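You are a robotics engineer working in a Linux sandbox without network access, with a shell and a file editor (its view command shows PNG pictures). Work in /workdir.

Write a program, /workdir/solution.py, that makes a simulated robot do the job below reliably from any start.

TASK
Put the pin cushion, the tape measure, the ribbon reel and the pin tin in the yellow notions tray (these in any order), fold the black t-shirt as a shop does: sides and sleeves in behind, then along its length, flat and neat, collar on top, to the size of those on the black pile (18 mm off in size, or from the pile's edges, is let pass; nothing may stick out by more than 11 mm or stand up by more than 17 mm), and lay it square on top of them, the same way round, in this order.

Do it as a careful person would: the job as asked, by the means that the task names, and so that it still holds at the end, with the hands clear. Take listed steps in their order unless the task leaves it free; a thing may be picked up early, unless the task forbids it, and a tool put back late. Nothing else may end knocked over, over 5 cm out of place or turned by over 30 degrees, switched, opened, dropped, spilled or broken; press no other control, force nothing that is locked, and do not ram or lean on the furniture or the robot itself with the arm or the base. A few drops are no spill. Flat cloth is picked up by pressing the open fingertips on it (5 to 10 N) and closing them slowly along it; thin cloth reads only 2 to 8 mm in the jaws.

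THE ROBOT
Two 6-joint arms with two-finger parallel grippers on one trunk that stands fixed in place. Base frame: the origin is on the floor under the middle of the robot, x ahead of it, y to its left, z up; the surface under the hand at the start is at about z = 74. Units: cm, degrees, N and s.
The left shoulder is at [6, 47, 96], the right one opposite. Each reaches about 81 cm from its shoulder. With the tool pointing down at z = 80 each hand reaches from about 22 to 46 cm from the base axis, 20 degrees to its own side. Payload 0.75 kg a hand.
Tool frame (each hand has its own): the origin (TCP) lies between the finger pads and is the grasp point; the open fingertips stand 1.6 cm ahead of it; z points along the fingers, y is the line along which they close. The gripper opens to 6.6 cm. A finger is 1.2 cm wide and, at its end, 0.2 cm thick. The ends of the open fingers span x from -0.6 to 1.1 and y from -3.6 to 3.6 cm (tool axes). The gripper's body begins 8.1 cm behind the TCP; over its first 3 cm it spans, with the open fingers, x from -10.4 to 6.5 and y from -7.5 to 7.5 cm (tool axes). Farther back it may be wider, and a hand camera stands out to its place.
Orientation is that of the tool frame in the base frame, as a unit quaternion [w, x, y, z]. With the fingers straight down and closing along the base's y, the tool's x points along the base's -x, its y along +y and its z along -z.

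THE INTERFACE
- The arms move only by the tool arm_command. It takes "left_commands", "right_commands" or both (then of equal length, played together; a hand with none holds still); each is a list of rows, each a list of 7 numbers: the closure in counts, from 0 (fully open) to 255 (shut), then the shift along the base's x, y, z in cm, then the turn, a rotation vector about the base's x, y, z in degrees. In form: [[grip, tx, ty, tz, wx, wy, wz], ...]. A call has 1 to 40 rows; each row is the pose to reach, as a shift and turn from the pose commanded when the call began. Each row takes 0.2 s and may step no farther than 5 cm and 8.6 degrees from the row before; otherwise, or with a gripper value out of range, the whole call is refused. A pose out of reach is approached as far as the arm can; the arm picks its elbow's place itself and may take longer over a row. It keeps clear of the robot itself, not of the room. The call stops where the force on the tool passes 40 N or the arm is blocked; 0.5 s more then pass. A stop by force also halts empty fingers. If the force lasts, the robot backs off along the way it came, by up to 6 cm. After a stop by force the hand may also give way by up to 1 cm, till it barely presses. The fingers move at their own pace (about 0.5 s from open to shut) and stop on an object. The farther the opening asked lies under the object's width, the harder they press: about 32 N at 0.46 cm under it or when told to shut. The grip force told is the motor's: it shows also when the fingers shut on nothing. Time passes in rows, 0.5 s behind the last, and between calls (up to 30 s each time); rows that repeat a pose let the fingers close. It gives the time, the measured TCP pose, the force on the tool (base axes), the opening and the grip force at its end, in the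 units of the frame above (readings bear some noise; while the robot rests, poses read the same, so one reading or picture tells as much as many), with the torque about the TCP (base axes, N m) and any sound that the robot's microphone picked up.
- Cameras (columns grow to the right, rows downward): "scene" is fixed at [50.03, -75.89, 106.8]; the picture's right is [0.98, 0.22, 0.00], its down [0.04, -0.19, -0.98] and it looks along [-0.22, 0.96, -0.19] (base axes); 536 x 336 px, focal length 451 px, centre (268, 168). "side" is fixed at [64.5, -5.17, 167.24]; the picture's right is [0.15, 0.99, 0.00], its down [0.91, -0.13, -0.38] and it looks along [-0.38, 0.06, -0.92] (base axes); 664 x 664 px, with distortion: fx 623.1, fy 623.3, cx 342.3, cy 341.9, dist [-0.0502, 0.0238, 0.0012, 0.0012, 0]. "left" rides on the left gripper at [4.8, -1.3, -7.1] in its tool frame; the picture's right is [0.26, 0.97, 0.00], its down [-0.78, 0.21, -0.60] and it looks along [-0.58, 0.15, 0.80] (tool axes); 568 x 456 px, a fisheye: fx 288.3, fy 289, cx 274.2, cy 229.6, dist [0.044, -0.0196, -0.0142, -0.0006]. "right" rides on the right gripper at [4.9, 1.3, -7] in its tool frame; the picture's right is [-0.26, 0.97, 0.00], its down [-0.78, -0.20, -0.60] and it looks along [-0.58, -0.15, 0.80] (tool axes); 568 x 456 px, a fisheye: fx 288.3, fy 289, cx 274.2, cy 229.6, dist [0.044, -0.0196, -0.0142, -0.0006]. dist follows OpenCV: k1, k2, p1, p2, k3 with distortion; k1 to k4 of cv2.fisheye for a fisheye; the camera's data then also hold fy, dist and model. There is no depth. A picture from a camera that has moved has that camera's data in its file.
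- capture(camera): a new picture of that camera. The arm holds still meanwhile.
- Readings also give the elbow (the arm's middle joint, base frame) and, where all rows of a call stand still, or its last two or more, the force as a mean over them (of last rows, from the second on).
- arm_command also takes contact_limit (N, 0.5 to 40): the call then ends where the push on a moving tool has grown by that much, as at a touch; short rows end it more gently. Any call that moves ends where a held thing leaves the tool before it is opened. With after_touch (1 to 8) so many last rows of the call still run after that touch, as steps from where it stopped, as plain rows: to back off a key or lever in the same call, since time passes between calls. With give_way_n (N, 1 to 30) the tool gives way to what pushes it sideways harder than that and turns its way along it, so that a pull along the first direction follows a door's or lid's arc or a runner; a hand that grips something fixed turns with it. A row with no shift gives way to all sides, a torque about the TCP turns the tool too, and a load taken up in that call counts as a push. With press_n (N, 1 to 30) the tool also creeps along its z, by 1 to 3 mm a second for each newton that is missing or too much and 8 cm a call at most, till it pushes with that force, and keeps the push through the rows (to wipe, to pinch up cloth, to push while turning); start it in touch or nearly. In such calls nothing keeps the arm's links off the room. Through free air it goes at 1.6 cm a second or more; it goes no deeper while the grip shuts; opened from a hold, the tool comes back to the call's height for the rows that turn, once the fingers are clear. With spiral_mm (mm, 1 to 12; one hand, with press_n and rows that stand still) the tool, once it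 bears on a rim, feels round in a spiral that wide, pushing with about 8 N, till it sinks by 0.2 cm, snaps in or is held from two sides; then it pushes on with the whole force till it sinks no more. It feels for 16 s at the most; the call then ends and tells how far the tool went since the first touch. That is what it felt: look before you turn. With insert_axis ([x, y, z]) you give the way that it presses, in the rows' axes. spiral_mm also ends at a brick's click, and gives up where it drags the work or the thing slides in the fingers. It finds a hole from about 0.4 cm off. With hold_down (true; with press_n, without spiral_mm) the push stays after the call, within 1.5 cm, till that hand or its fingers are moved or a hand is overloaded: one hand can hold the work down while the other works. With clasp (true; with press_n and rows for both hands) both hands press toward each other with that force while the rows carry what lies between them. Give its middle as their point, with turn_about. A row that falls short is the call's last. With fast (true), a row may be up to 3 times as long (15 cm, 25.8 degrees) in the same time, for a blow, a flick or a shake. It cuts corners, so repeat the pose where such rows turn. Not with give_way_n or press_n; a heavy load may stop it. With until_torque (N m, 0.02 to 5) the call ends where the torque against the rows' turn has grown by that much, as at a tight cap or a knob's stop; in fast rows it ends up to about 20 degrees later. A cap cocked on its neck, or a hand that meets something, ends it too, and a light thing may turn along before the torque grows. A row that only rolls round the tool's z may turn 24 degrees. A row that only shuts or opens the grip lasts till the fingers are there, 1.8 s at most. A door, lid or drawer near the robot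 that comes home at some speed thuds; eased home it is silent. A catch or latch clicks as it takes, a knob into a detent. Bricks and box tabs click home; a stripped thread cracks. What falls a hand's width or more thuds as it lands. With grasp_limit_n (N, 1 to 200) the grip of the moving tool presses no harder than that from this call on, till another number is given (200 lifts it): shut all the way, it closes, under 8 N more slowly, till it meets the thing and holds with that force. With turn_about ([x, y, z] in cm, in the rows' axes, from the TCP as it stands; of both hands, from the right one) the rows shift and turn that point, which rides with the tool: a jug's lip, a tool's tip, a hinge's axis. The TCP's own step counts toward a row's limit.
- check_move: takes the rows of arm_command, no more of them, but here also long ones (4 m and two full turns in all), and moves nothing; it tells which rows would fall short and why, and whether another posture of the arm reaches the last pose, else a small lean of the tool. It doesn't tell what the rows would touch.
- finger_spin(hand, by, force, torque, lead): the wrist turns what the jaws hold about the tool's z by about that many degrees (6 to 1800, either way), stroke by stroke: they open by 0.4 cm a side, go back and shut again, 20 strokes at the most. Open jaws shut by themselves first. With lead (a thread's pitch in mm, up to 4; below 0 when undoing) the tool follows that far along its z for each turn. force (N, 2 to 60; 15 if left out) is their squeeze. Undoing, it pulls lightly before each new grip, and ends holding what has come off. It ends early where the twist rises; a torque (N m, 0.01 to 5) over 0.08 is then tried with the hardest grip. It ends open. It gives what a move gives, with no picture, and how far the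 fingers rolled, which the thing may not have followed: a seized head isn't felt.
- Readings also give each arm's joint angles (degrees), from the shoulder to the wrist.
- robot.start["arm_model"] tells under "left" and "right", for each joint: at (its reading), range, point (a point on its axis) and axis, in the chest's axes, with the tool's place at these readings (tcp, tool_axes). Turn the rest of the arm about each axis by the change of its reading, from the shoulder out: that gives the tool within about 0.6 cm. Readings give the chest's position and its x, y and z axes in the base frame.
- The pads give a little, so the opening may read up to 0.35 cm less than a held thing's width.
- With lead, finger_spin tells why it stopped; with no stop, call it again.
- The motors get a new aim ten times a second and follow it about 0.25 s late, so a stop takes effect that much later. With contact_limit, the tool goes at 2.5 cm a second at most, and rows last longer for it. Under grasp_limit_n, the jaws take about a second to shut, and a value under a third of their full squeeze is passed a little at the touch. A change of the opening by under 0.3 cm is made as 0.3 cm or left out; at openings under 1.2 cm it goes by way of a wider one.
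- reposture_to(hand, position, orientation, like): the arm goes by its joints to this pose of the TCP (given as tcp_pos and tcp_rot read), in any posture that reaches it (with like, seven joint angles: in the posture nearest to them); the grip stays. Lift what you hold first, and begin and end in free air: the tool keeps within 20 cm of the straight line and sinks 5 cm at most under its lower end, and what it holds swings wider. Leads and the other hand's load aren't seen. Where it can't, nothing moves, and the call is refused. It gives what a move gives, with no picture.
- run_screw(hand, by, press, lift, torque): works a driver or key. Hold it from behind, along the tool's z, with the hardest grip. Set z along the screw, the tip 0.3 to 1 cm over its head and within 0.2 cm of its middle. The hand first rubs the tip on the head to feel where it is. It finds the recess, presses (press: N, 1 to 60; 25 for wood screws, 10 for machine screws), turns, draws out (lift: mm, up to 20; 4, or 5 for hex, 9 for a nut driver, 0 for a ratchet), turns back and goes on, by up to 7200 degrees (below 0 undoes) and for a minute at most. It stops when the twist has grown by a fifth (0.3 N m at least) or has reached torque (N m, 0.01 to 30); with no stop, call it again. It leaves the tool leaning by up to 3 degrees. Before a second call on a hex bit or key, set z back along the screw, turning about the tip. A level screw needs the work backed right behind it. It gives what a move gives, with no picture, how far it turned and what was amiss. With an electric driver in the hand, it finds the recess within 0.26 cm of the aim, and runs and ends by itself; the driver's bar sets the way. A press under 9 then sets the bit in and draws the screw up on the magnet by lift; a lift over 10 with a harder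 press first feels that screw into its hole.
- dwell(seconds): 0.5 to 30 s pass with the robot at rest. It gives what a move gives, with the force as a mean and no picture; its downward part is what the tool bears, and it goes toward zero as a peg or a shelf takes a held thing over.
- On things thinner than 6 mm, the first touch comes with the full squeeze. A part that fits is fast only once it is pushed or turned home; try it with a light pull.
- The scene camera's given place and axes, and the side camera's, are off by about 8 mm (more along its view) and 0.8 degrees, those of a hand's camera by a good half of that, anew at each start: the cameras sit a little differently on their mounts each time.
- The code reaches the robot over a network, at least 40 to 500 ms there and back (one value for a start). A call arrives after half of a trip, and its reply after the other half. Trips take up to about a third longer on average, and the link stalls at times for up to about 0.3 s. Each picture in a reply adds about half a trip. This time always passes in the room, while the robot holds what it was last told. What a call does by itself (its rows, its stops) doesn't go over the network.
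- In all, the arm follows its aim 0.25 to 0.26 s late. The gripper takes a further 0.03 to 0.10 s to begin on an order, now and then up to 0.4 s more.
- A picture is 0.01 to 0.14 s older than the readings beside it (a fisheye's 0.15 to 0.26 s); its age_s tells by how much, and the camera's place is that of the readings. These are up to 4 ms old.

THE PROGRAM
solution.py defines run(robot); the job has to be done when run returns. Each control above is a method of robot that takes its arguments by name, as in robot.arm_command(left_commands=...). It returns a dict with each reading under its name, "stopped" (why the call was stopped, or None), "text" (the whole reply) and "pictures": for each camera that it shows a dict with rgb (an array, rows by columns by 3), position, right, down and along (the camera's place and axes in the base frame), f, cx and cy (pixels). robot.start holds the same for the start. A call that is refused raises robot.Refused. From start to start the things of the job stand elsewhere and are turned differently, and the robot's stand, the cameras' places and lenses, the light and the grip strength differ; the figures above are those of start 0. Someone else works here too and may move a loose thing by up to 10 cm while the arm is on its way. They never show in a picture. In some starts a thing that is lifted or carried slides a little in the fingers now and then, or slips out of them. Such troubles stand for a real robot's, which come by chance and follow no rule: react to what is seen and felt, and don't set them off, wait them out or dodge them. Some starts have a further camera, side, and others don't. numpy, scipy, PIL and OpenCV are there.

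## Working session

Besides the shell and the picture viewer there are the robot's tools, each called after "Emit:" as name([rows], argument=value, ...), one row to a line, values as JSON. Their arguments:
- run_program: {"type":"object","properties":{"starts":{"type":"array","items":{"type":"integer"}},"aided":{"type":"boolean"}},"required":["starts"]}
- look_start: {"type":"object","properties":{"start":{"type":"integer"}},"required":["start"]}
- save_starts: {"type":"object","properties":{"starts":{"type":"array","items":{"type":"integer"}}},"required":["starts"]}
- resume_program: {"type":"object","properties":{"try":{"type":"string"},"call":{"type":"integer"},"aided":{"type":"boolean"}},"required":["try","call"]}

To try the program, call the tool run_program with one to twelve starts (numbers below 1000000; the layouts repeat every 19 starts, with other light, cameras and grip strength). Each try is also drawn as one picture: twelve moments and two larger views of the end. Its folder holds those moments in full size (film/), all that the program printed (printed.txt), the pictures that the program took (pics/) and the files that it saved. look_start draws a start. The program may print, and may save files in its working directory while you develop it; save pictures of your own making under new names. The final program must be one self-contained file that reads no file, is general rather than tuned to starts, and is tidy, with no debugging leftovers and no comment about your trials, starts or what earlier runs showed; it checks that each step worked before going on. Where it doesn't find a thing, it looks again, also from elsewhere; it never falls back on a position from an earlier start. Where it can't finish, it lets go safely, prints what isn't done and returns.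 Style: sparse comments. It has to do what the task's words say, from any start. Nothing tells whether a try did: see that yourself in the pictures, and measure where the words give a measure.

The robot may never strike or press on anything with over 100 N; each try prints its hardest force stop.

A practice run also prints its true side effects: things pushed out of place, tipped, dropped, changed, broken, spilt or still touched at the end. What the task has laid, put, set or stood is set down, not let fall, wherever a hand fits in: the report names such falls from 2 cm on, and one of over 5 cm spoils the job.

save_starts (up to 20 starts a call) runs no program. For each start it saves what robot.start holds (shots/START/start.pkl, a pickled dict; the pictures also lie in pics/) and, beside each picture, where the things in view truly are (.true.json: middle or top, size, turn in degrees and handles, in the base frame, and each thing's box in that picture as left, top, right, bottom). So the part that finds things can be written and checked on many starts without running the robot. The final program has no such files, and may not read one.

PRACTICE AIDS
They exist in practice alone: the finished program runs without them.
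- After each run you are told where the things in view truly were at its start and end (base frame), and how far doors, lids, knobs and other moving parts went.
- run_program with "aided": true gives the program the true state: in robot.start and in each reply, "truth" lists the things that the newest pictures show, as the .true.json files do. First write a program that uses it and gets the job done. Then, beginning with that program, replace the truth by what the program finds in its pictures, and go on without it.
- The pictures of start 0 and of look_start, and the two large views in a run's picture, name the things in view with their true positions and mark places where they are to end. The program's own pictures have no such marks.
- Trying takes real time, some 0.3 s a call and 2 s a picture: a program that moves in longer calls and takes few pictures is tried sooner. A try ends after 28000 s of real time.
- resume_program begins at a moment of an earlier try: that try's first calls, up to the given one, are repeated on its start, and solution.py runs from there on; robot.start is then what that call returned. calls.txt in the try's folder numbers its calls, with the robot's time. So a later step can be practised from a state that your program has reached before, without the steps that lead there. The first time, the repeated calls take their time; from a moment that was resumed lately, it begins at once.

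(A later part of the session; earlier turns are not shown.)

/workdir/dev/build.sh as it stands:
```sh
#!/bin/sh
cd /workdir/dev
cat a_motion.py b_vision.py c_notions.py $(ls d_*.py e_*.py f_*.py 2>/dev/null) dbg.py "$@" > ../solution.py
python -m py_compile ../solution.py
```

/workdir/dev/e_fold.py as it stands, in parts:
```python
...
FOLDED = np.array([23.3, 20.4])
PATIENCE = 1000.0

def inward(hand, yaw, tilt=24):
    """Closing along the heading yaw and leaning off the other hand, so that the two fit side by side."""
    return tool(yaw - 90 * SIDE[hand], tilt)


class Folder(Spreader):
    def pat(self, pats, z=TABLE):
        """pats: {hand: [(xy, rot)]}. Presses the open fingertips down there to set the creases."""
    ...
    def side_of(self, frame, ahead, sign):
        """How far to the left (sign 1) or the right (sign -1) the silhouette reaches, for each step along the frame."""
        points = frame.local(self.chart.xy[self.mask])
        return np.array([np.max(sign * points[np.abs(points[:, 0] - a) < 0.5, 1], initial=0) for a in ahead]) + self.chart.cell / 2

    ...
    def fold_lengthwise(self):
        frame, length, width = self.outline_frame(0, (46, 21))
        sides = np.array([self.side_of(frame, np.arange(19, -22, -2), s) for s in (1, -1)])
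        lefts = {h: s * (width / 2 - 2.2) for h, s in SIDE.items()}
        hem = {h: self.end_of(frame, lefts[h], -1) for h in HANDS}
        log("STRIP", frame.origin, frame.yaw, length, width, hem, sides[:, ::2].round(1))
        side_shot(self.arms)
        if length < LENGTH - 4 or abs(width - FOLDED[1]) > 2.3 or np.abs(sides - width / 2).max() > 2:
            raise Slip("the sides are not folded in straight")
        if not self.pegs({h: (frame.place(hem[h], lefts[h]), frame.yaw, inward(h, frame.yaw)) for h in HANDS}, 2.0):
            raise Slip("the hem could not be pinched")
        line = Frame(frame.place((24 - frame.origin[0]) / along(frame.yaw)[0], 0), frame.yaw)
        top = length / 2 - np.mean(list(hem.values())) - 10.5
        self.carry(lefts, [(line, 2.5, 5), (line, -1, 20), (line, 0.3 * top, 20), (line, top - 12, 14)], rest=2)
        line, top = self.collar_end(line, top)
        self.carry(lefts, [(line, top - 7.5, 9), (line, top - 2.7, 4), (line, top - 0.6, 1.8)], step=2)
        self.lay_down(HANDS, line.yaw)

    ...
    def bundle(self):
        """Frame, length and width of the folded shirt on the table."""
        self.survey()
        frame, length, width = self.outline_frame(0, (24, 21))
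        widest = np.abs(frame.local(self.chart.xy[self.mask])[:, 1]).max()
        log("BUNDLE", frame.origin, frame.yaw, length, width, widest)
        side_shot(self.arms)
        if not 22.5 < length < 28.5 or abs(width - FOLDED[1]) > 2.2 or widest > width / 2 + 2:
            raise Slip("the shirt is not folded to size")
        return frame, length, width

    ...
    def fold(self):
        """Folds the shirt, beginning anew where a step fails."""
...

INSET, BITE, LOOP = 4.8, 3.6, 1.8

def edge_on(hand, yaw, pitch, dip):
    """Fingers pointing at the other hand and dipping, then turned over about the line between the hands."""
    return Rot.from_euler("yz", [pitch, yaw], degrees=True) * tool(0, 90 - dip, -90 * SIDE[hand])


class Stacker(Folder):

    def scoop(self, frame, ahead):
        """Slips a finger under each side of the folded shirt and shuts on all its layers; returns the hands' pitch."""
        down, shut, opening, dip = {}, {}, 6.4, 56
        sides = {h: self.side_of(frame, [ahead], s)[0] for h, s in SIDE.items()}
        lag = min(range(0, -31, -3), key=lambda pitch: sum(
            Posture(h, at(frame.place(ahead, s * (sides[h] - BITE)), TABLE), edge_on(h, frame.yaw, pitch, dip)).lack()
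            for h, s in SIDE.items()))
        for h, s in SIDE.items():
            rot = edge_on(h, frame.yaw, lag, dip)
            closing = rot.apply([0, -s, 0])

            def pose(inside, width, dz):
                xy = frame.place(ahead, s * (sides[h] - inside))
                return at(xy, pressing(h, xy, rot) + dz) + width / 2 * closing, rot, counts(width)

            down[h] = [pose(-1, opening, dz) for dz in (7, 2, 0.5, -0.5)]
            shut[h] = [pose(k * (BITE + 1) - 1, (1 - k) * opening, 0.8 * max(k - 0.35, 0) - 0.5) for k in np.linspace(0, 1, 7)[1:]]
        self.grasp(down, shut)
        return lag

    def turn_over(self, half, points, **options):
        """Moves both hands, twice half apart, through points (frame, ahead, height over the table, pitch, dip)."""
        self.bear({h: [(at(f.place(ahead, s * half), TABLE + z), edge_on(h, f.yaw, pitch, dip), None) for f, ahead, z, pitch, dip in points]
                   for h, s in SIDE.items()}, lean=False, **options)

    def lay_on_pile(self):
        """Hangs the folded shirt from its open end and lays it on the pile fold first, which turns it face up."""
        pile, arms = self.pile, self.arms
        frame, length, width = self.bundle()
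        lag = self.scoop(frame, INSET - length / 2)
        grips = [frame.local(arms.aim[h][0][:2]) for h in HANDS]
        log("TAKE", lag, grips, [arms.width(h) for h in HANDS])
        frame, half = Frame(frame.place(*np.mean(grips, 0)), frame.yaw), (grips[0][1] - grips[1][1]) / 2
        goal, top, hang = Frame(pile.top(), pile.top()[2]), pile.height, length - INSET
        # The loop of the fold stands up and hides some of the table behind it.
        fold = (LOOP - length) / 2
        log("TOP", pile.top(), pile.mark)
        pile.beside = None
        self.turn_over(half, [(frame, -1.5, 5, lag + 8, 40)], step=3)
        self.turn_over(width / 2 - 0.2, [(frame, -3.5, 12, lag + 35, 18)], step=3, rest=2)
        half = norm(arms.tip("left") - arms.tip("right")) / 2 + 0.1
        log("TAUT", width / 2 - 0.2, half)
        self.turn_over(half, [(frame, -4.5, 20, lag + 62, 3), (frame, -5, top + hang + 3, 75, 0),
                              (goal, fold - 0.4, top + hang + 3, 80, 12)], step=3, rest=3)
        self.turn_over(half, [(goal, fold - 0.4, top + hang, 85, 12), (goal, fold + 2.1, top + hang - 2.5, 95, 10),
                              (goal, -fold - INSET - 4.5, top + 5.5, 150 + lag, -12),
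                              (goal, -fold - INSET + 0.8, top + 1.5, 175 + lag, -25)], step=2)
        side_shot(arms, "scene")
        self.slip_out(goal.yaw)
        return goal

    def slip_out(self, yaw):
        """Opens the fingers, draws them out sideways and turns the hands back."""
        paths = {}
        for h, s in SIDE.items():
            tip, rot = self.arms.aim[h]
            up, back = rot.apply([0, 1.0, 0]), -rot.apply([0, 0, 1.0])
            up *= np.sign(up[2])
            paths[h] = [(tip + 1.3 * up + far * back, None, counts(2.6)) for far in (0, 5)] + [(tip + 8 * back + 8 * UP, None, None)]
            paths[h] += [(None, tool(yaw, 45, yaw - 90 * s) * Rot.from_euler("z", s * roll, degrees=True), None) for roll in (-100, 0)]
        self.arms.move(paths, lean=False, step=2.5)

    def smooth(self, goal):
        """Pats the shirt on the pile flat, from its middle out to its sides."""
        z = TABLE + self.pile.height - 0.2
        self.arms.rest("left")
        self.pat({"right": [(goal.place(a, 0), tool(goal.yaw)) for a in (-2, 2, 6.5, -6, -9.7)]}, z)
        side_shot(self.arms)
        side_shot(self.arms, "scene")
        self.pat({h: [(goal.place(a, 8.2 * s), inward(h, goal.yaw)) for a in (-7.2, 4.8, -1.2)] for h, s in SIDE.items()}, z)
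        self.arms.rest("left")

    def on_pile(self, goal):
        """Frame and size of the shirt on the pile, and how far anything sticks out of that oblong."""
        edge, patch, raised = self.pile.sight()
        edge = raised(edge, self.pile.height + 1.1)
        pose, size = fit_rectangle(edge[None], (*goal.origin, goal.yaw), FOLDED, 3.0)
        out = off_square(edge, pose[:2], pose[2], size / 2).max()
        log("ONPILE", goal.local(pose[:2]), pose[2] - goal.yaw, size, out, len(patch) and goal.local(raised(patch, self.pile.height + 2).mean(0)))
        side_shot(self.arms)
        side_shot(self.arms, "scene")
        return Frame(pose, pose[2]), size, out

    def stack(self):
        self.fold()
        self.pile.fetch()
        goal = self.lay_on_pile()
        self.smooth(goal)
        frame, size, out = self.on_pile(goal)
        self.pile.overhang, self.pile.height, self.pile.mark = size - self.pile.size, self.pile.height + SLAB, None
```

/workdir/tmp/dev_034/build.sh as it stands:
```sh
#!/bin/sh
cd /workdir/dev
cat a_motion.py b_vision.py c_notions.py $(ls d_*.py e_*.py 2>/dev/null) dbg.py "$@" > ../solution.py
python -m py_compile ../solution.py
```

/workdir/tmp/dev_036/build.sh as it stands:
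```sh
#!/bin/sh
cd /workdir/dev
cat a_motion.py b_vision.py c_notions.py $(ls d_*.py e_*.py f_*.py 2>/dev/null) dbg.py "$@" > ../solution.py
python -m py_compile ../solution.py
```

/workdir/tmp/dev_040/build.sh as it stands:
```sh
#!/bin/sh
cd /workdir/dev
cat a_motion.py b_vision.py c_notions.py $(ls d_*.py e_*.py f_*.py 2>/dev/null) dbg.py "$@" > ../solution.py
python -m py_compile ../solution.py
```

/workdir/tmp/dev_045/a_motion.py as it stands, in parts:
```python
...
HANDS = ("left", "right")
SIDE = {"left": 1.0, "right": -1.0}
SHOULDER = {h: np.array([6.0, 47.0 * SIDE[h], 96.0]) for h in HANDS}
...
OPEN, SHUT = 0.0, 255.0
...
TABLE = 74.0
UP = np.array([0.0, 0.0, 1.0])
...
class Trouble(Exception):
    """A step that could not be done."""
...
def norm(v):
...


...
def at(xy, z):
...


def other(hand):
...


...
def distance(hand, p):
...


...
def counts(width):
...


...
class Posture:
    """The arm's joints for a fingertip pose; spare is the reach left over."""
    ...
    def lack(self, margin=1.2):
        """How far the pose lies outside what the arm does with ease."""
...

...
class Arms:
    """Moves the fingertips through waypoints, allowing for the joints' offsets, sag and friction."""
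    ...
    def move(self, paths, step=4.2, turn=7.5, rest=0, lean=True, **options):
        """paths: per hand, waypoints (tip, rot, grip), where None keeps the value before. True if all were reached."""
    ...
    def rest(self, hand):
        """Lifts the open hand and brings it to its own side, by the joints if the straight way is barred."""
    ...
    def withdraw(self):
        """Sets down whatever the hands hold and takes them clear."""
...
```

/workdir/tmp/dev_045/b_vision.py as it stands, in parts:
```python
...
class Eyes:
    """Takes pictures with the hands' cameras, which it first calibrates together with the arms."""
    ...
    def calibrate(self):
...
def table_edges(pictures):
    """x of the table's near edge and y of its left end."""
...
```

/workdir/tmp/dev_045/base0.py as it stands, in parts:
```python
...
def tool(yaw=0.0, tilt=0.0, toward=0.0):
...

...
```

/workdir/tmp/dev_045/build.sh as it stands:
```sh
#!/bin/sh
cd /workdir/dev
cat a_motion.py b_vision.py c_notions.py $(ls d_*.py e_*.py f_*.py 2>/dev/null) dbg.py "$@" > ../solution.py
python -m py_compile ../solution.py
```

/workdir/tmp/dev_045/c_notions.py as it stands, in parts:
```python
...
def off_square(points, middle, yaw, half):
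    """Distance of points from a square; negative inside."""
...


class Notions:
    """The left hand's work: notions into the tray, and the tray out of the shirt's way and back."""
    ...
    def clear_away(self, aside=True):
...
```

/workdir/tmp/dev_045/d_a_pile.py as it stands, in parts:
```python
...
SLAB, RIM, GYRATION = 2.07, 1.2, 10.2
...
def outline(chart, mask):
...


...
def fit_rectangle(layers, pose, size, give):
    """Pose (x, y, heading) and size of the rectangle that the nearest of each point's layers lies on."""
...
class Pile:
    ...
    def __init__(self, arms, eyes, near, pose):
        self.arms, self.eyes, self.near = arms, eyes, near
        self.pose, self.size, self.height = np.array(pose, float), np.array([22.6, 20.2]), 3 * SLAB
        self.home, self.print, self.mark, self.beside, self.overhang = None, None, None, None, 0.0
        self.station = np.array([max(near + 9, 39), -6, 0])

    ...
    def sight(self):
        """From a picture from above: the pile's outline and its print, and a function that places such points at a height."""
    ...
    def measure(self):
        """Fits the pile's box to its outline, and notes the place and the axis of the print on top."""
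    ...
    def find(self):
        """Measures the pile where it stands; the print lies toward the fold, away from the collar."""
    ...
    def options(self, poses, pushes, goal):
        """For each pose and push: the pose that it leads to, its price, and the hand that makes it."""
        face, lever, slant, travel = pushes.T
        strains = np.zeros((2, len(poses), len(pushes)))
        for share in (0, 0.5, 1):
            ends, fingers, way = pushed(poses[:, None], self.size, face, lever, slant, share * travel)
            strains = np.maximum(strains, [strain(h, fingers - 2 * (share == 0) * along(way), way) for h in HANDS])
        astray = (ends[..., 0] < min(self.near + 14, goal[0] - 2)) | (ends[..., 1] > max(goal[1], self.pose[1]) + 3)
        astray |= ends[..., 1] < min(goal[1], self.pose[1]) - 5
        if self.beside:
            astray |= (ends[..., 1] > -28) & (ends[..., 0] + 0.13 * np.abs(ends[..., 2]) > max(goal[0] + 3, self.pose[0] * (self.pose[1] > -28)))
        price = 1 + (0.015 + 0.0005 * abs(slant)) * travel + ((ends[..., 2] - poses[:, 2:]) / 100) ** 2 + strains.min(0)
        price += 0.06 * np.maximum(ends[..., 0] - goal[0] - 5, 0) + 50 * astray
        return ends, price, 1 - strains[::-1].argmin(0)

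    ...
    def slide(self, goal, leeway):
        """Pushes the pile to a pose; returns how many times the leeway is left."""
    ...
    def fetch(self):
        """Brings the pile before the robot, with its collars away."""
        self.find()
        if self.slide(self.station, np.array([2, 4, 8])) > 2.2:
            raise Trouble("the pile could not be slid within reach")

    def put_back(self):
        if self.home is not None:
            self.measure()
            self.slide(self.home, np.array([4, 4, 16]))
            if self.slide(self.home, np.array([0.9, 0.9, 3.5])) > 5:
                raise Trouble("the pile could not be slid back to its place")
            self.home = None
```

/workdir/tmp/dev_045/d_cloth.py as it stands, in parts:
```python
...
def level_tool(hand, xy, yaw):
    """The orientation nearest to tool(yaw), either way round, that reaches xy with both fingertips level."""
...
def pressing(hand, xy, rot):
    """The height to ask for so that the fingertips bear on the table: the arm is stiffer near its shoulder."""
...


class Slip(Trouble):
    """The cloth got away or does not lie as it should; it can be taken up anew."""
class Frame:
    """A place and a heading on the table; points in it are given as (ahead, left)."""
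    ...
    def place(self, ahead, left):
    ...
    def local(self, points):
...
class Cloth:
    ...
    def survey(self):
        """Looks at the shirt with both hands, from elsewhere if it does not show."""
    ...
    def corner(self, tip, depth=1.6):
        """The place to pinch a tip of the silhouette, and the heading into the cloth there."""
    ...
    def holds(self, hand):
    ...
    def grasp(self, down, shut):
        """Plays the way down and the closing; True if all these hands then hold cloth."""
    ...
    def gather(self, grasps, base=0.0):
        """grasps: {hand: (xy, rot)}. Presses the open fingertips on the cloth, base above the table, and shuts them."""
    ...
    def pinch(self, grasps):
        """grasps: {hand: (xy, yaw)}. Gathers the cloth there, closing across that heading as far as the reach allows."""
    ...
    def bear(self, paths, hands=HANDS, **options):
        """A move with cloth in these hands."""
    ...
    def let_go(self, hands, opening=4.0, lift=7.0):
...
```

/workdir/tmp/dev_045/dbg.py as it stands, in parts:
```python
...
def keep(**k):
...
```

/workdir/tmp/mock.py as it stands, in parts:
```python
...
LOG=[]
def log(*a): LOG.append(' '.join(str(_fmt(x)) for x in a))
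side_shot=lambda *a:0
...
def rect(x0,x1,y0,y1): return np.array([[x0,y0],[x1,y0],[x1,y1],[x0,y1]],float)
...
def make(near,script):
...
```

View /workdir/tmp/a.png

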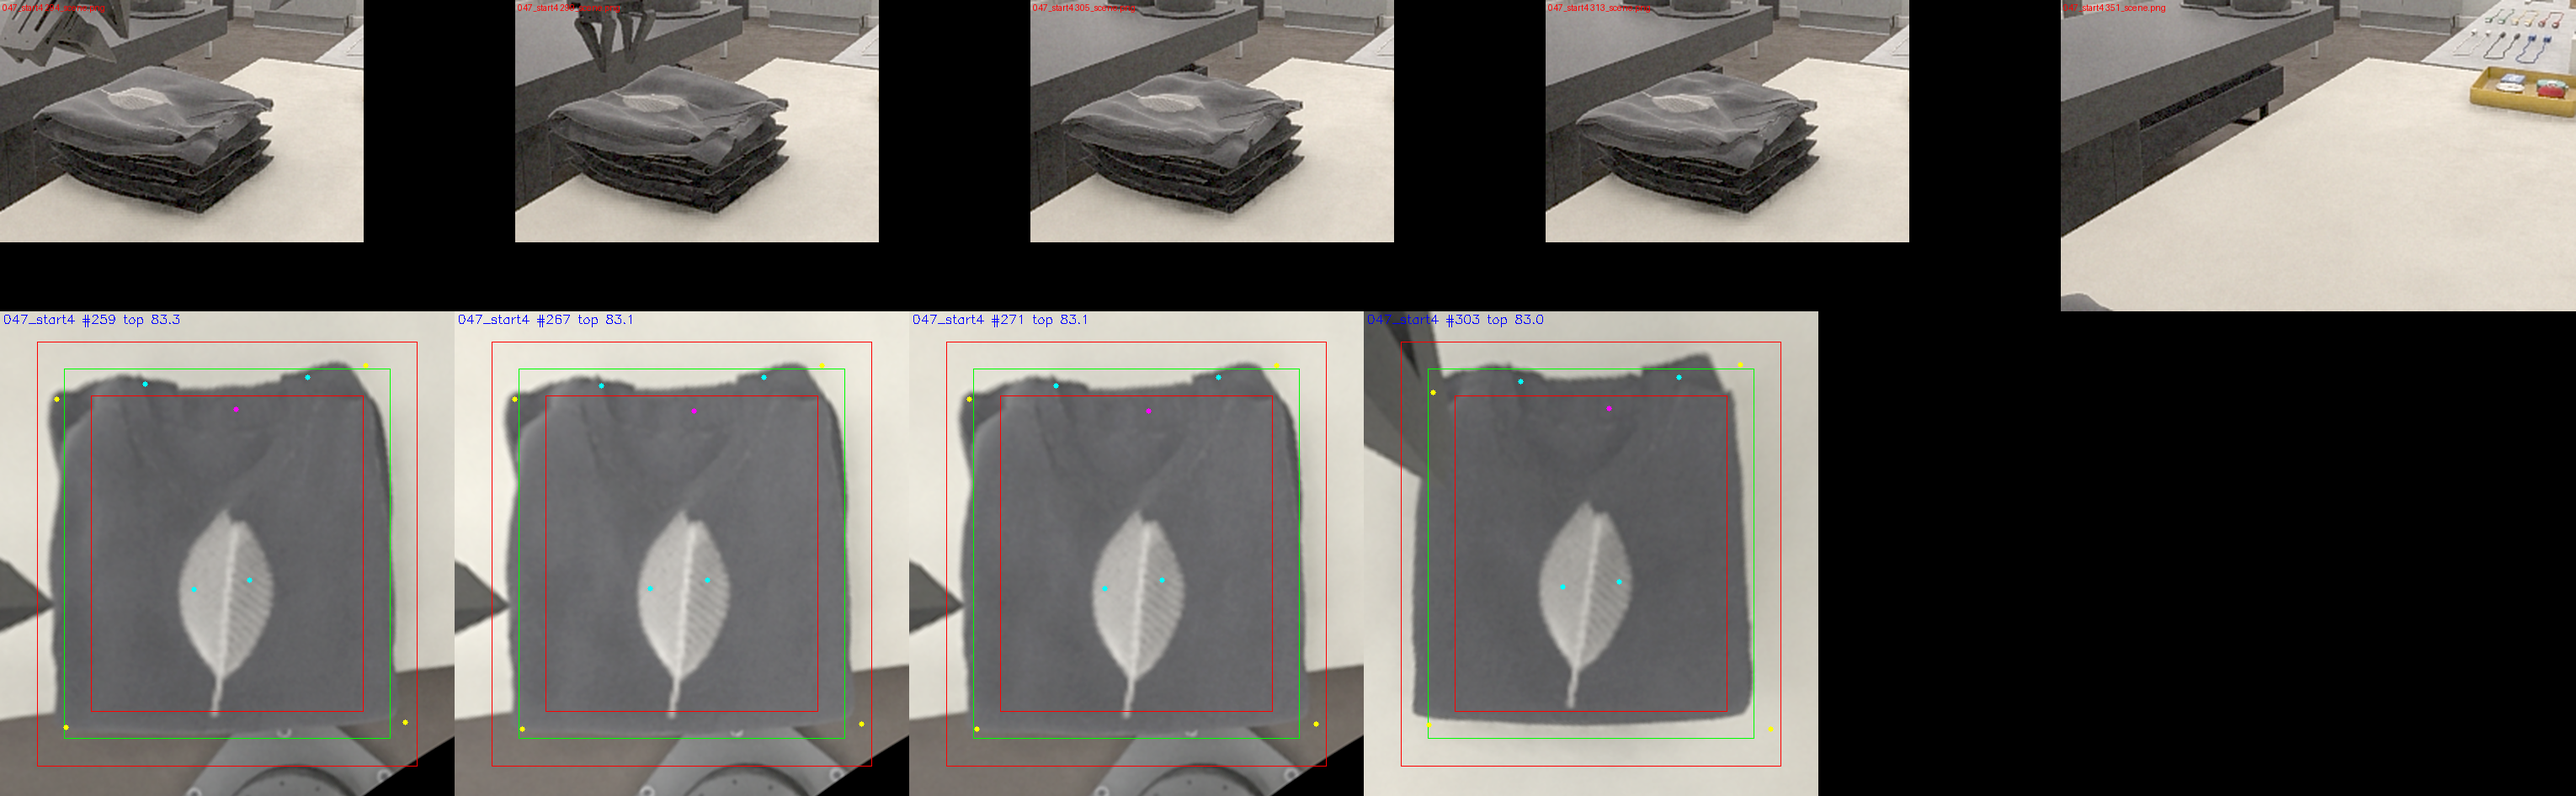

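```bash
cd /workdir; grep -h SLIP runs/*/log.txt | cut -c8- | sort | uniq -c | sort -rn | head; cat tmp/mock.py; python - <<'EOF'
s=open('/workdir/dev/e_fold.py').read()
s=s.replace("PATIENCE = 1000.0","PATIENCE = 760.0")
s=s.replace("[(line, top - 7.5, 9), (line, top - 2.7, 4), (line, top - 0.6, 1.8)]","[(line, top - 8.2, 9), (line, top - 3.4, 4), (line, top - 1.3, 1.8)]")
i=s.index("class Stacker(Folder):")
s=s[:i]+'''class Stacker(Folder):

    def scoop(self, frame, ahead, press):
        """Slips a finger under each side of the folded shirt and shuts on it; returns the pitch that the reach demands."""
        down, shut, opening, dip = {}, {}, 6.4, 56
        sides = {h: self.side_of(frame, [ahead], s)[0] for h, s in SIDE.items()}
        lag = min(range(0, -31, -3), key=lambda pitch: sum(
            Posture(h, at(frame.place(ahead, s * (sides[h] - BITE)), TABLE), edge_on(h, frame.yaw, pitch, dip)).lack()
            for h, s in SIDE.items()))
        for h, s in SIDE.items():
            rot = edge_on(h, frame.yaw, lag, dip)
            closing = rot.apply([0, -s, 0])

            def pose(inside, width, dz):
                xy = frame.place(ahead, s * (sides[h] - inside))
                return at(xy, pressing(h, xy, rot) + dz) + width / 2 * closing, rot, counts(width)

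            down[h] = [pose(-1, opening, dz) for dz in (7, 2, 0.5, -press)]
            shut[h] = [pose(k * (BITE + 1) - 1, (1 - k) * opening, 0.8 * max(k - 0.35, 0) - press) for k in np.linspace(0, 1, 7)[1:]]
        self.grasp(down, shut)
        return lag

    def take_bundle(self):
        """Takes the open end by both sides; the jaws' opening tells whether they have all its layers."""
        for press in (0.5, 0.75, 1.0):
            frame, length, width = self.bundle()
            lag = self.scoop(frame, INSET - length / 2, press)
            grips = np.array([frame.local(self.arms.aim[h][0][:2]) for h in HANDS])
            log("TAKE", lag, grips, [self.arms.width(h) for h in HANDS])
            if min(map(self.arms.width, HANDS)) > 0.3:
                return Frame(frame.place(*grips.mean(0)), frame.yaw), np.ptp(grips[:, 1]) / 2, lag, length, width
            self.let_go(HANDS, 6.4)
        raise Slip("the folded shirt could not be taken up")

    def turn_over(self, half, points, **options):
        """Moves both hands, twice half apart, through points (frame, ahead, height over the table, pitch, dip)."""
        self.bear({h: [(at(f.place(ahead, s * half), TABLE + z), edge_on(h, f.yaw, pitch, dip), None)
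                       for f, ahead, z, pitch, dip in points] for h, s in SIDE.items()}, lean=False, **options)

    def lay_on_pile(self):
        """Hangs the folded shirt taut from its open end and lays it on the pile fold first, which turns it face up."""
        pile, arms = self.pile, self.arms
        frame, half, lag, length, width = self.take_bundle()
        goal, top, high = Frame(pile.top(), pile.top()[2]), pile.height, pile.height + length - INSET
        # The loop of the fold stands up and hides some of the table behind it.
        end = (length - LOOP) / 2
        log("TOP", pile.top(), pile.mark)
        pile.beside = None
        try:
            self.turn_over(half, [(frame, -1.5, 5, lag + 8, 40)], step=3)
            self.turn_over(width / 2 - 0.2, [(frame, -3.5, 12, lag + 35, 18)], step=3, rest=2)
            half = norm(arms.tip("left") - arms.tip("right")) / 2 + 0.1
            log("TAUT", width / 2 - 0.2, half)
            self.turn_over(half, [(frame, -4.5, 20, lag + 62, 3), (frame, -5, high + 3, 75, 0),
                                  (goal, -end - 0.4, high + 3, 80, 12)], step=3, rest=3)
            side_shot(arms, "scene")
            self.turn_over(half, [(goal, -end - 0.4, high, 85, 12), (goal, 2.1 - end, high - 2.5, 95, 10),
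                                  (goal, end - INSET - 4.5, top + 5.5, 150 + lag, -12),
                                  (goal, end - INSET + 0.8, top + 1.5, 175 + lag, -25)], step=2)
        except Slip:
            arms.move({h: [(at(arms.aim[h][0], TABLE + 14), None, None)] for h in HANDS}, lean=False)
            raise
        finally:
            self.slip_out(goal.yaw)
        return goal

    def slip_out(self, yaw):
        """Opens the fingers, draws them out sideways and turns the hands back."""
        paths = {}
        for h, s in SIDE.items():
            tip, rot = self.arms.aim[h]
            up, back = rot.apply([0, 1.0, 0]), -rot.apply([0, 0, 1.0])
            up *= np.sign(up[2])
            paths[h] = [(tip + 1.3 * up + far * back, None, counts(2.6)) for far in (0, 5)] + [(tip + 8 * back + 8 * UP, None, None)]
            paths[h] += [(None, tool(yaw, 45, yaw - 90 * s) * Rot.from_euler("z", s * roll, degrees=True), None) for roll in (-100, 0)]
        self.arms.move(paths, lean=False, step=2.5)

    def smooth(self, goal):
        """Pats the shirt on the pile flat, from its middle out to its sides."""
        z = TABLE + self.pile.height - 0.2
        between = {h: [(goal.place(a, 5.5 * s), tool(goal.yaw - 90 * s)) for a in (-5, 1)] for h, s in SIDE.items()}
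        self.arms.rest("left")
        self.pat({"right": [(goal.place(a, 0), tool(goal.yaw)) for a in (6.5, 2, -2, -6, -9.7)] + between["right"]}, z)
        self.arms.rest("right")
        self.pat({"left": between["left"]}, z)
        self.pat({h: [(goal.place(a, 8 * s), inward(h, goal.yaw)) for a in (-7.2, 4.8, -1.2)] for h, s in SIDE.items()}, z)
        self.arms.rest("left")

    def inspect(self, goal):
        """The size of the shirt's outline on the pile; it has to lie there square and face up."""
        edge, patch, raised = self.pile.sight()
        edge = raised(edge, self.pile.height + 1.1)
        pose, size = fit_rectangle(edge[None], (*goal.origin, goal.yaw), FOLDED, 3.0)
        out = off_square(edge, pose[:2], pose[2], size / 2).max()
        log("ONPILE", goal.local(pose[:2]), pose[2] - goal.yaw, size, out, len(patch) and goal.local(raised(patch, self.pile.height + 2).mean(0)))
        side_shot(self.arms)
        side_shot(self.arms, "scene")
        if not len(patch) or np.abs(size - FOLDED).max() > 3 or out > 2.5 or norm(pose[:2] - goal.origin) > 2:
            raise Slip("the shirt does not lie neatly on the pile")
        return size

    def take_off(self):
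        """Gets the shirt into the left hand, from on the pile or beside it, and holds it out of the pile's way."""
        arms, pile = self.arms, self.pile
        arms.withdraw()
        for _ in range(3):
            middle = pile.pose[:2]
            if not self.gather({"left": (middle, level_tool("left", middle, 0))}, pile.height):
                self.let_go(["left"])
                self.survey()
                edge = outline(self.chart, self.mask)
                crowded = 3 * np.maximum(6 - off_square(edge, middle, pile.pose[2], pile.size / 2), 0)
                tips = {h: edge[np.argmin(np.linalg.norm(edge - SHOULDER[h][:2], axis=1) + crowded)] for h in HANDS}
                hand = "left" if distance("left", tips["left"]) < 67 else "right"
                arms.rest(other(hand))
                if self.pinch({hand: self.corner(tips[hand], 2.5)}) and hand == "right":
                    arms.move({hand: [(arms.aim[hand][0] + 35 * UP, None, None), (at(middle, TABLE + 35), None, None),
                                      (at(middle, TABLE + pile.height + 5), None, None)]})
            if self.holds("left"):
                arms.move({"left": [(at(arms.aim["left"][0], 128), None, None), ((42, 22, 130), tool(-30, 50), None)]})
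                pile.beside = None
                return
            arms.withdraw()
        raise Trouble("the shirt could not be taken up anew")

    def stack(self):
        """Folds the shirt and lays it on the pile; if it does not land well, it is taken off and folded anew."""
        pile = self.pile
        while True:
            self.fold()
            pile.fetch()
            try:
                goal = self.lay_on_pile()
                self.smooth(goal)
                return pile.topped(self.inspect(goal))
            except Slip as slip:
                log("SLIP", slip)
                if self.arms.reply["time_s"] > PATIENCE:
                    pile.topped(FOLDED)
                    raise
            self.take_off()
            pile.measure()
            pile.slide(pile.home, np.array([4, 4, 16]))
'''
s=s.replace("between = {h: [(goal.place(a, 5.5","flanks = {h: [(goal.place(a, 5.5").replace('between["right"]','flanks["right"]').replace('between["left"]','flanks["left"]')
open('/workdir/dev/e_fold.py','w').write(s)
s=open('/workdir/dev/d_a_pile.py').read()
s=s.replace('''        astray = (ends[..., 0] <''','''        strains[0] += 100 * (self.arms.grip["left"] == SHUT)
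        astray = (ends[..., 0] <''')
s=s.replace('''        self.find()
        if self.slide(''','''        if self.home is None:
            self.find()
        else:
            self.measure()
        if self.slide(''')
s=s.replace('''    def put_back(self):''','''    def topped(self, size):
        """Notes that one more shirt, of that size, lies on the pile."""
        self.overhang, self.height, self.mark = np.maximum(size - self.size, 0), self.height + SLAB, None

    def put_back(self):''')
s=s.replace('''                raise Trouble("the pile could not be slid back to its place")
            self.home = None
''','''                raise Trouble("the pile could not be slid back to its place")
''')
open('/workdir/dev/d_a_pile.py','w').write(s)
EOF
cat > dev/f_main.py <<'EOF'


# ---------------------------------------------------------------- the job

def attempt(arms, what, step):
    """Does a step and takes the hands clear; if it fails, says so and returns False."""
    try:
        try:
            step()
        finally:
            arms.withdraw()
    except Exception as trouble:
        log("FAILED", what, __import__("traceback").format_exc())
        print("Not done: %s (%s)" % (what, trouble))
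        return False
    return True


def work(arms):
    eyes = Eyes(arms)
    pictures = eyes.calibrate()
    near, left_end = table_edges(pictures)
    notions = Notions(arms, eyes, pictures, near, left_end)
    shirt = Stacker(arms, eyes, pictures, near, left_end)
    keep(arms=arms, eyes=eyes, notions=notions, cloth=shirt, pile=shirt.pile)
    arms.rest("right")
    if attempt(arms, "putting the notions in the tray, and all that follows", notions.clear_away):
        attempt(arms, "folding the shirt and laying it on the pile", shirt.stack)
        attempt(arms, "putting the pile back", shirt.pile.put_back)
    if attempt(arms, "putting the tray back", notions.put_back_tray):
        attempt(arms, "keeping the notions in the tray", lambda: notions.clear_away(aside=False))
    log("END"); shirt.pile.sight()
    side_shot(arms)
    side_shot(arms, "scene")


def run(robot):
    arms = Arms(robot)
    attempt(arms, "finding the things, and all that follows", lambda: work(arms))
EOF
```

```text
      4 SLIP the shirt slipped from the fingers
      4 SLIP a corner of the shirt could not be pinched
"""ideal arms + scripted silhouettes: smoke test of solution.py's cloth code"""
import os,sys,pickle,tempfile,traceback
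exec(open('/workdir/solution.py').read())
os.chdir(tempfile.mkdtemp())
_keep=lambda *a:0; _snapshot=lambda:0
LOG=[]
def log(*a): LOG.append(' '.join(str(_fmt(x)) for x in a))
side_shot=lambda *a:0
class Bot:
    Refused=KeyError
    def __init__(s):
        s.start=pickle.load(open('/workdir/shots/0/start.pkl','rb')); s.r=dict(s.start); s.cmd={}; s.t=0
        for h in HANDS:
            w,x,y,z=s.r[h+'_tcp_rot']; s.cmd[h]=(np.array(s.r[h+'_tcp_pos'],float),Rot.from_quat([x,y,z,w]))
    def arm_command(s,**k):
        r=dict(s.r,stopped=None,text='')
        for h in HANDS:
            rows=k.get(h+'_commands')
            if rows:
                rows=np.array(rows); assert len(rows)<=40 and 0<=rows[:,0].min() and rows[:,0].max()<=255
                P=np.vstack([[0,0,0],rows[:,1:4]]); R=Rot.from_rotvec(np.vstack([[0,0,0],rows[:,4:]]),degrees=True); m=3 if k.get('fast') else 1
                assert np.linalg.norm(np.diff(P,axis=0),axis=1).max()<=5*m and np.degrees((R[1:]*R[:-1].inv()).magnitude()).max()<=8.6*m
                p,q=s.cmd[h]; worst=max((Posture(h,p+P[i]+(R[i]*q).apply([0,0,TIP]),R[i]*q).lack(0),i) for i in range(1,len(P)))
                if worst[0]>0.3: print('  LACK',h,round(worst[0],1),np.round(p+P[worst[1]],0),[f.name for f in traceback.extract_stack()][-6:-3])
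                if os.environ.get('T') and any(f.name==os.environ['T'] for f in traceback.extract_stack()): print(h,[(np.round(p+P[i]).astype(int).tolist(),int(np.degrees(np.arccos(-(R[i]*q).as_matrix()[2,2]))),int(Posture(h,p+P[i]+(R[i]*q).apply([0,0,TIP]),R[i]*q).angles[5])) for i in range(len(P)-1,0,-6)][::-1])
                s.cmd[h]=p,q=p+P[-1],R[-1]*q
                tip,rot=Posture(h,p+q.apply([0,0,TIP]),q).changed(Posture(h,p+q.apply([0,0,TIP]),q).sag()); x,y,z,w=rot.as_quat()
                r[h+'_tcp_pos'],r[h+'_tcp_rot'],r[h+'_gripper_width']=tip-rot.apply([0,0,TIP]),[w,x,y,z],max(JAWS*(1-rows[-1,0]/255),0.3); n=len(rows)
        s.t+=0.2*n+0.8; r['time_s']=s.t; s.r=r; return r
def rect(x0,x1,y0,y1): return np.array([[x0,y0],[x1,y0],[x1,y1],[x0,y1]],float)
def shirt(top,y=0): return np.vstack([SHAPE,SHAPE[::-1]*[1,-1]])+[top,y]
def make(near,script):
    bot=Bot(); arms=Arms(bot); eyes=Eyes(arms); eyes.picture=lambda h:None
    c=object.__new__(Stacker); c.arms,c.eyes,c.near,c.takes,c.lays=arms,eyes,near,0,0
    c.chart=Chart(near+.3,near+58,-55,48,.3); c.pile=Pile(arms,eyes,near,(50,-60,10))
    def sil(pictures):
        poly=script.pop(0); c.pictures=pictures
        c.mask=cv2.fillPoly(np.zeros(c.chart.x.shape,np.uint8),[np.round((np.array(poly)-c.chart.origin)[:,::-1]/.3).astype(np.int32)],1)>0; c.print=c.mask&False; c.seen=c.mask|True
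        return True
    c.silhouette=sil; c.collar_end=lambda line,top:(line,top)
    def sight():
        p=c.pile; K=np.vstack([p.corners(),p.corners()[:1]]); K=p.pose[:2]+(K-p.pose[:2])*(1.07 if not p.beside else 1)
        e=np.vstack([np.linspace(K[i],K[i+1],100) for i in range(4)]); return e,p.pose[:2]+np.outer(np.linspace(-8,4,300),along(p.pose[2]))+.01*np.random.randn(300,2),lambda q,z:q
    c.pile.sight=sight
    return bot,c
if __name__=='__main__':
  for near,m in ((18.75,1),(29,-1),(34,1)):
    heap=rect(46,66,-30,-10); T=np.clip(64.5,near+35,near+40.5); G=max(near+2.5,28)+48.5; x0=max(near+3.5,26.5); e=max(near+3.5,31.5); A=max(near+16,45)
    half=[[T,5],[T-3,10.5],[T-20,10.5],[T-48,17],[T-48,-17],[T-19,-17],[T-9,-24.5],[T,-5]]
    cone=np.array([[T,5],[T-3,10.5],[T-20,10.5],[T-48,17],[T-48,-17],[T-20,-10.5],[T-3,-10.5],[T,-5]]); one=cone.copy(); one[3]=[T-48,10.5]
    script=[heap,heap,[[near+12,-3],[near+20,-20],[near+3,-30]],[[near+12,-7],[near+20,20],[near+3,30]]]
    if near<20: script+=[[[x0,27],[x0+20,14],[x0+31,13],[x0+25,-12],[x0,-27]],[[28,24],[33,17],[69,17],[69,-17],[33,-17],[28,-24]],[[28,24],[33,17],[58,17],[58,-17],[33,-17],[28,-24]]]
    else: script+=[np.array([[x0,26],[x0+24,-4],[x0,-26]])*[1,m],np.array([[e-1,-14],[e+32,-20],[e+38,22],[e+20,28],[e-1,26]])*[1,m]]
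    script+=[shirt(71,3)]+([shirt(64)] if near<20 else [])+([shirt(T)])+[half,cone,cone+[G-T,0],one+[G-T,0],rect(G-48,G,-10.5,10.5),rect(38,62,-10.5,10.5)]+2*[rect(A-12,A+12,6.5,27.5)]
    bot,c=make(near,script); print('near',near); LOG.clear()
    try: attempt(c.arms,'shirt',c.stack); attempt(c.arms,'back',c.pile.put_back)
    except IndexError: traceback.print_exc(); print('\n'.join(l[:150] for l in LOG if l[0]!='#'))
    print(len(script),round(bot.t),c.pile.pose.round(1),sum(l.startswith('PUSH') for l in LOG))
```

```bash
cd /workdir; dev/build.sh; sed -i 's/rows\[-1,0\]\/255),0.3)/rows[-1,0]\/255),0.4)/' tmp/mock.py; cat > tmp/mock3.py <<'EOF'
exec(open('/workdir/tmp/mock.py').read().split("if __name__")[0])
PATIENCE=5000
for near,redo in ((18.75,0),(24,1),(29,0),(34,0)):
    T=np.clip(64.5,near+35,near+40.5); G=max(near+2.5,28)+48.5; X=max(near+9,39)+28
    half=[[T,5],[T-3,10.2],[T-20,10.2],[T-48,17],[T-48,-17],[T-19,-17],[T-9,-24.5],[T,-5]]
    cone=np.array([[T,5],[T-3,10.2],[T-20,10.2],[T-48,17],[T-48,-17],[T-20,-10.2],[T-3,-10.2],[T,-5]]); one=cone.copy(); one[3]=[T-48,10.2]
    B=rect(X-12.4,X+12.4,-10.2,10.2)
    fold=[shirt(T),half,cone,cone+[G-T,0],one+[G-T,0],rect(G-48,G,-10.2,10.2),rect(38,62,-10.2,10.2),rect(32,56,-3.2,17.2),B,B]
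    script=list(fold)
    if redo: script+=[[[near+12,-7],[near+20,20],[near+3,30]],[[near+12,-3],[near+20,-20],[near+3,-30]],[[near+12,-7],[near+20,20],[near+3,30]]][:int(os.environ.get('K',1))]+fold
    bot,c=make(near,script); LOG.clear(); print('near',near)
    if redo:
        real=c.inspect; n=[0]
        def ins(goal):
            n[0]+=1
            if n[0]==1: raise Slip('x')
            return real(goal)
        c.inspect=ins
    print(attempt(c.arms,'shirt',c.stack),attempt(c.arms,'back',c.pile.put_back))
    print(len(script),round(bot.t),c.pile.pose.round(1),sum(l.startswith('PUSH') for l in LOG))
    print('\n'.join(l[:900] for l in LOG if l.startswith(('FAILED','SLIP','TAKE','SPAN'))))
EOF
time python tmp/mock3.py
```

```text
near 18.75
  LACK left 3.6 [ 28.   6. 103.] ['bear', 'move', '<genexpr>']
  LACK left 8.6 [40.  6. 87.] ['bear', 'move', '<genexpr>']
  LACK right 2.1 [ 41. -18.  87.] ['bear', 'move', '<genexpr>']
  LACK left 2.5 [45.  6. 86.] ['slip_out', 'move', '<genexpr>']
True True
0 293 [ 49.5 -60.1  10.4] 8
TAKE -12 [[-6.45, 6.75], [-6.45, -6.75]] [0.4, 0.4]
near 24
  LACK left 3.5 [ 27.   6. 105.] ['bear', 'move', '<genexpr>']
  LACK left 8.0 [41.  6. 87.] ['bear', 'move', '<genexpr>']
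  LACK right 1.8 [ 42. -18.  87.] ['bear', 'move', '<genexpr>']
  LACK left 1.8 [46.  6. 86.] ['slip_out', 'move', '<genexpr>']
  LACK left 4.4 [ 26.   5. 106.] ['bear', 'move', '<genexpr>']
  LACK left 9.1 [41.  5. 87.] ['bear', 'move', '<genexpr>']
  LACK right 1.0 [ 42. -19.  87.] ['bear', 'move', '<genexpr>']
  LACK left 2.7 [46.  5. 86.] ['slip_out', 'move', '<genexpr>']
True True
0 601 [ 49.9 -60.4   9.8] 15
TAKE -12 [[-7.8, 6.75], [-7.8, -6.75]] [0.4, 0.4]
SLIP x
SPAN 53.31
TAKE -12 [[-7.8, 6.75], [-7.8, -6.75]] [0.4, 0.4]
near 29
  LACK left 3.5 [ 27.   6. 105.] ['bear', 'move', '<genexpr>']
  LACK left 8.0 [41.  6. 87.] ['bear', 'move', '<genexpr>']
  LACK right 1.8 [ 42. -18.  87.] ['bear', 'move', '<genexpr>']
  LACK left 1.7 [46.  6. 86.] ['slip_out', 'move', '<genexpr>']
  LACK right 4.1 [ 43. -11.  94.] ['push', 'move', '<genexpr>']
True True
0 293 [ 50.1 -60.3  10.2] 8
TAKE -12 [[-7.8, 6.75], [-7.8, -6.75]] [0.4, 0.4]
near 34
Not done: shirt (pop from empty list)
False True
0 147 [ 50. -60.  10.] 0
SLIP the shirt is not folded to size
FAILED shirt Traceback (most recent call last):
  File "<string>", line 1662, in attempt
  File "<string>", line 1640, in stack
  File "<string>", line 1489, in fold
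  File "<string>", line 1295, in advance
  File "<string>", line 1162, in chain
  File "<string>", line 1148, in take_lowest
  File "<string>", line 37, in sil
IndexError: pop from empty list

real	0m39.457s
user	0m38.317s
sys	0m2.272s
```

```bash
cd /workdir; for d in runs/0[0-3]*; do echo $d $(stat -c %y $d/log.txt 2>/dev/null| cut -c12-16) $(tail -1 $d/log.txt 2>/dev/null | cut -c1-7) $(tail -1 $d/calls.txt | cut -c1-14); done | awk '{print}' | tail -45; python - <<'EOF'
s=open('/workdir/dev/e_fold.py').read()
s=s.replace("if not 22.5 < length < 28.5 or","if not 21 < length < 28 or")
s=s.replace("INSET, BITE, LOOP = 4.8, 3.6, 1.8","INSET, BITE = 4.8, 3.6")
s=s.replace("np.ptp(grips[:, 1]) / 2, lag, length, width","np.ptp(grips[:, 1]) / 2, lag, width")
s=s.replace('''        frame, half, lag, length, width = self.take_bundle()
        goal, top, high = Frame(pile.top(), pile.top()[2]), pile.height, pile.height + length - INSET
        # The loop of the fold stands up and hides some of the table behind it.
        end = (length - LOOP) / 2
''','''        frame, half, lag, width = self.take_bundle()
        goal, end = Frame(pile.top(), pile.top()[2]), FOLDED[0] / 2
        top, high = pile.height, pile.height + FOLDED[0] + 1.6 - INSET
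''')
s=s.replace("for a in (6.5, 2, -2, -6, -9.7)]","for a in (6.5, 2, -2, -6, last)]")
s=s.replace('''        z = TABLE + self.pile.height - 0.2
''','''        z, last = TABLE + self.pile.height - 0.2, max(-9.7, self.near - 0.5 - goal.origin[0])
''')
open('/workdir/dev/e_fold.py','w').write(s)
s=open('/workdir/dev/d_a_pile.py').read()
s=s.replace("np.array([max(near + 9, 39), -6, 0])","np.array([np.clip(39, near + 9, near + 19), -6, 0])")
open('/workdir/dev/d_a_pile.py','w').write(s)
EOF
dev/build.sh; sed -i 's/X=max(near+9,39)+28/X=np.clip(39,near+9,near+19)+28/; s/rect(32,56,-3.2,17.2)/rect(35,59,-3.2,17.2)/; s/(24,1),(29,0),//' tmp/mock3.py; python tmp/mock3.py | grep -v "LACK.*\(bear\|slip_out\)"
```

```text
runs/022_start12 20:01 [ 139] 182 319.8 s ca
runs/023_start12 20:08 [ 204] 196 340.3 s ca
runs/024_start12 20:22 [ 492] 209 405.4 s ca
runs/025_start12 20:33 [ 560] 215 412.2 s ca
runs/026_start12 20:45 [ 542] 215 405.4 s ca
runs/027_start12 20:52 [ 276] 182 317.2 s ca
runs/028_start12 21:07 [ 580] 253 525.1 s ca
runs/029_start12 21:24 [ 514] 201 374.1 s ca
runs/030_start0 21:44 [ 889] 195 460.1 s ca
runs/030_start13 21:41 [ 705] 130 321.5 s ca
runs/030_start16 21:43 [ 832] 141 407.4 s ca
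runs/030_start5 21:40 [ 649] 95 241.5 s cap
runs/030_start8 21:38 [ 569] 80 207.9 s cap
runs/030_start9 21:40 [ 675] 151 319.1 s ca
runs/031_start0 22:13 [ 599] 97 254.9 s cap
runs/031_start16 22:16 [ 794] 137 404.9 s ca
runs/031_start5 22:12 [ 553] 87 221.5 s cap
runs/031_start9 22:10 [ 449] 77 162.5 s cap
runs/032_start0 22:37 [ 618] 104 203.3 s ca
runs/032_start13 22:48 [1291] 129 274.0 s ca
runs/032_start2 22:45 [1140] 121 239.3 s ca
runs/032_start4 22:35 [ 512] 128 190.3 s ca
runs/032_start6 22:54 [1651] 156 316.1 s ca
runs/032_start9 22:48 [1273] 130 256.9 s ca
runs/033_start0 23:13 [ 64] 24 35.3 s capt
runs/033_start1 23:14 [ 58] 24 35.4 s capt
runs/033_start15 23:13 [ 55] 24 25.9 s capt
runs/033_start16 23:13 [ 62] 24 34.5 s capt
runs/033_start4 23:13 [ 58] 24 26.2 s capt
runs/033_start5 23:13 [ 62] 24 30.2 s capt
runs/033_start6 23:14 [ 50] 24 26.7 s capt
runs/033_start8 23:13 [ 60] 24 25.8 s capt
runs/034_start0 23:42 [1593] 177 372.5 s ca
runs/034_start1 23:53 [2246] 182 442.4 s ca
runs/034_start15 23:50 [2115] 177 374.7 s ca
runs/034_start16 23:54 [2287] 190 465.2 s ca
runs/034_start4 23:41 [1526] 183 320.3 s ca
runs/034_start5 23:50 [2045] 186 407.9 s ca
runs/034_start6 23:49 [2015] 232 398.9 s ca
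runs/034_start8 23:41 [1559] 195 326.7 s ca
runs/035_start8 00:40 [ 828] 197 329.7 s ar
runs/036_start8 01:00 [ 962] 346 661.4 s ca
runs/037_start8 01:23 [ 450] 284 524.5 s ca
runs/038_start8 01:30 [ 271] 294 536.6 s ca
runs/039_start4 01:45 [ 742] 171 300.6 s ca
near 18.75
  LACK right 4.3 [ 47. -47.  94.] ['push', 'move', '<genexpr>']
  LACK right 3.8 [ 39. -20.  94.] ['push', 'move', '<genexpr>']
True True
0 286 [ 50.  -60.1  10.6] 7
TAKE -6 [[-7.05, 6.75], [-7.05, -6.75]] [0.4, 0.4]
near 34
  LACK right 4.0 [ 47. -47.  94.] ['push', 'move', '<genexpr>']
True True
0 295 [ 50.5 -59.9  10.7] 8
TAKE -27 [[-7.8, 6.75], [-7.8, -6.75]] [0.4, 0.4]
tail: cannot open 'runs/003_start9/calls.txt' for reading: No such file or directory
```

```bash
cd /workdir; sed -i "s/print('  LACK',h,round(worst\[0\],1),np.round(p+P\[worst\[1\]\],0),/print('  LACK',h,round(worst[0],1),np.round(p+P[worst[1]],0),[Posture(h,p+P[i]+(R[i]*q).apply([0,0,TIP]),R[i]*q).angles[3:].round().tolist() for i in (0,worst[1],-1)],/" tmp/mock.py; python tmp/mock3.py | grep LACK
```

```text
  LACK right 4.3 [ 47. -47.  94.] [[13.0, 81.0, 49.0], [17.0, 63.0, 179.0], [16.0, 59.0, -138.0]] ['push', 'move', '<genexpr>']
  LACK left 3.4 [ 26.   6. 105.] [[-82.0, 75.0, -2.0], [-111.0, 65.0, -34.0], [-111.0, 65.0, -34.0]] ['bear', 'move', '<genexpr>']
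  LACK left 7.3 [39.  5. 88.] [[-111.0, 65.0, -34.0], [-124.0, 63.0, -74.0], [-101.0, 48.0, -123.0]] ['bear', 'move', '<genexpr>']
  LACK right 2.0 [ 41. -19.  87.] [[94.0, 83.0, 34.0], [107.0, 72.0, 76.0], [91.0, 59.0, 116.0]] ['bear', 'move', '<genexpr>']
  LACK right 3.8 [ 39. -20.  94.] [[-17.0, 71.0, -73.0], [-19.0, 66.0, -178.0], [-22.0, 54.0, 114.0]] ['push', 'move', '<genexpr>']
  LACK right 4.0 [ 47. -47.  94.] [[14.0, 84.0, 57.0], [14.0, 78.0, -178.0], [17.0, 56.0, -138.0]] ['push', 'move', '<genexpr>']
  LACK left 1.8 [ 31.   7. 105.] [[-80.0, 70.0, 11.0], [-106.0, 69.0, -38.0], [-106.0, 69.0, -38.0]] ['bear', 'move', '<genexpr>']
  LACK left 7.3 [45.  7. 87.] [[-106.0, 69.0, -38.0], [-124.0, 63.0, -59.0], [-111.0, 46.0, -97.0]] ['bear', 'move', '<genexpr>']
  LACK right 2.8 [ 45. -17.  87.] [[92.0, 84.0, 37.0], [109.0, 73.0, 59.0], [100.0, 56.0, 94.0]] ['bear', 'move', '<genexpr>']
  LACK left 3.4 [50.  6. 86.] [[-111.0, 46.0, -97.0], [-111.0, 45.0, -97.0], [-51.0, 55.0, 1.0]] ['slip_out', 'move', '<genexpr>']
  LACK right 0.4 [ 50. -16.  85.] [[100.0, 56.0, 94.0], [101.0, 55.0, 94.0], [51.0, 64.0, -13.0]] ['slip_out', 'move', '<genexpr>']
```

```bash
cd /workdir; dev/build.sh; cp -r dev tmp/dev_048; grep -c truth solution.py
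```

```text
8
```

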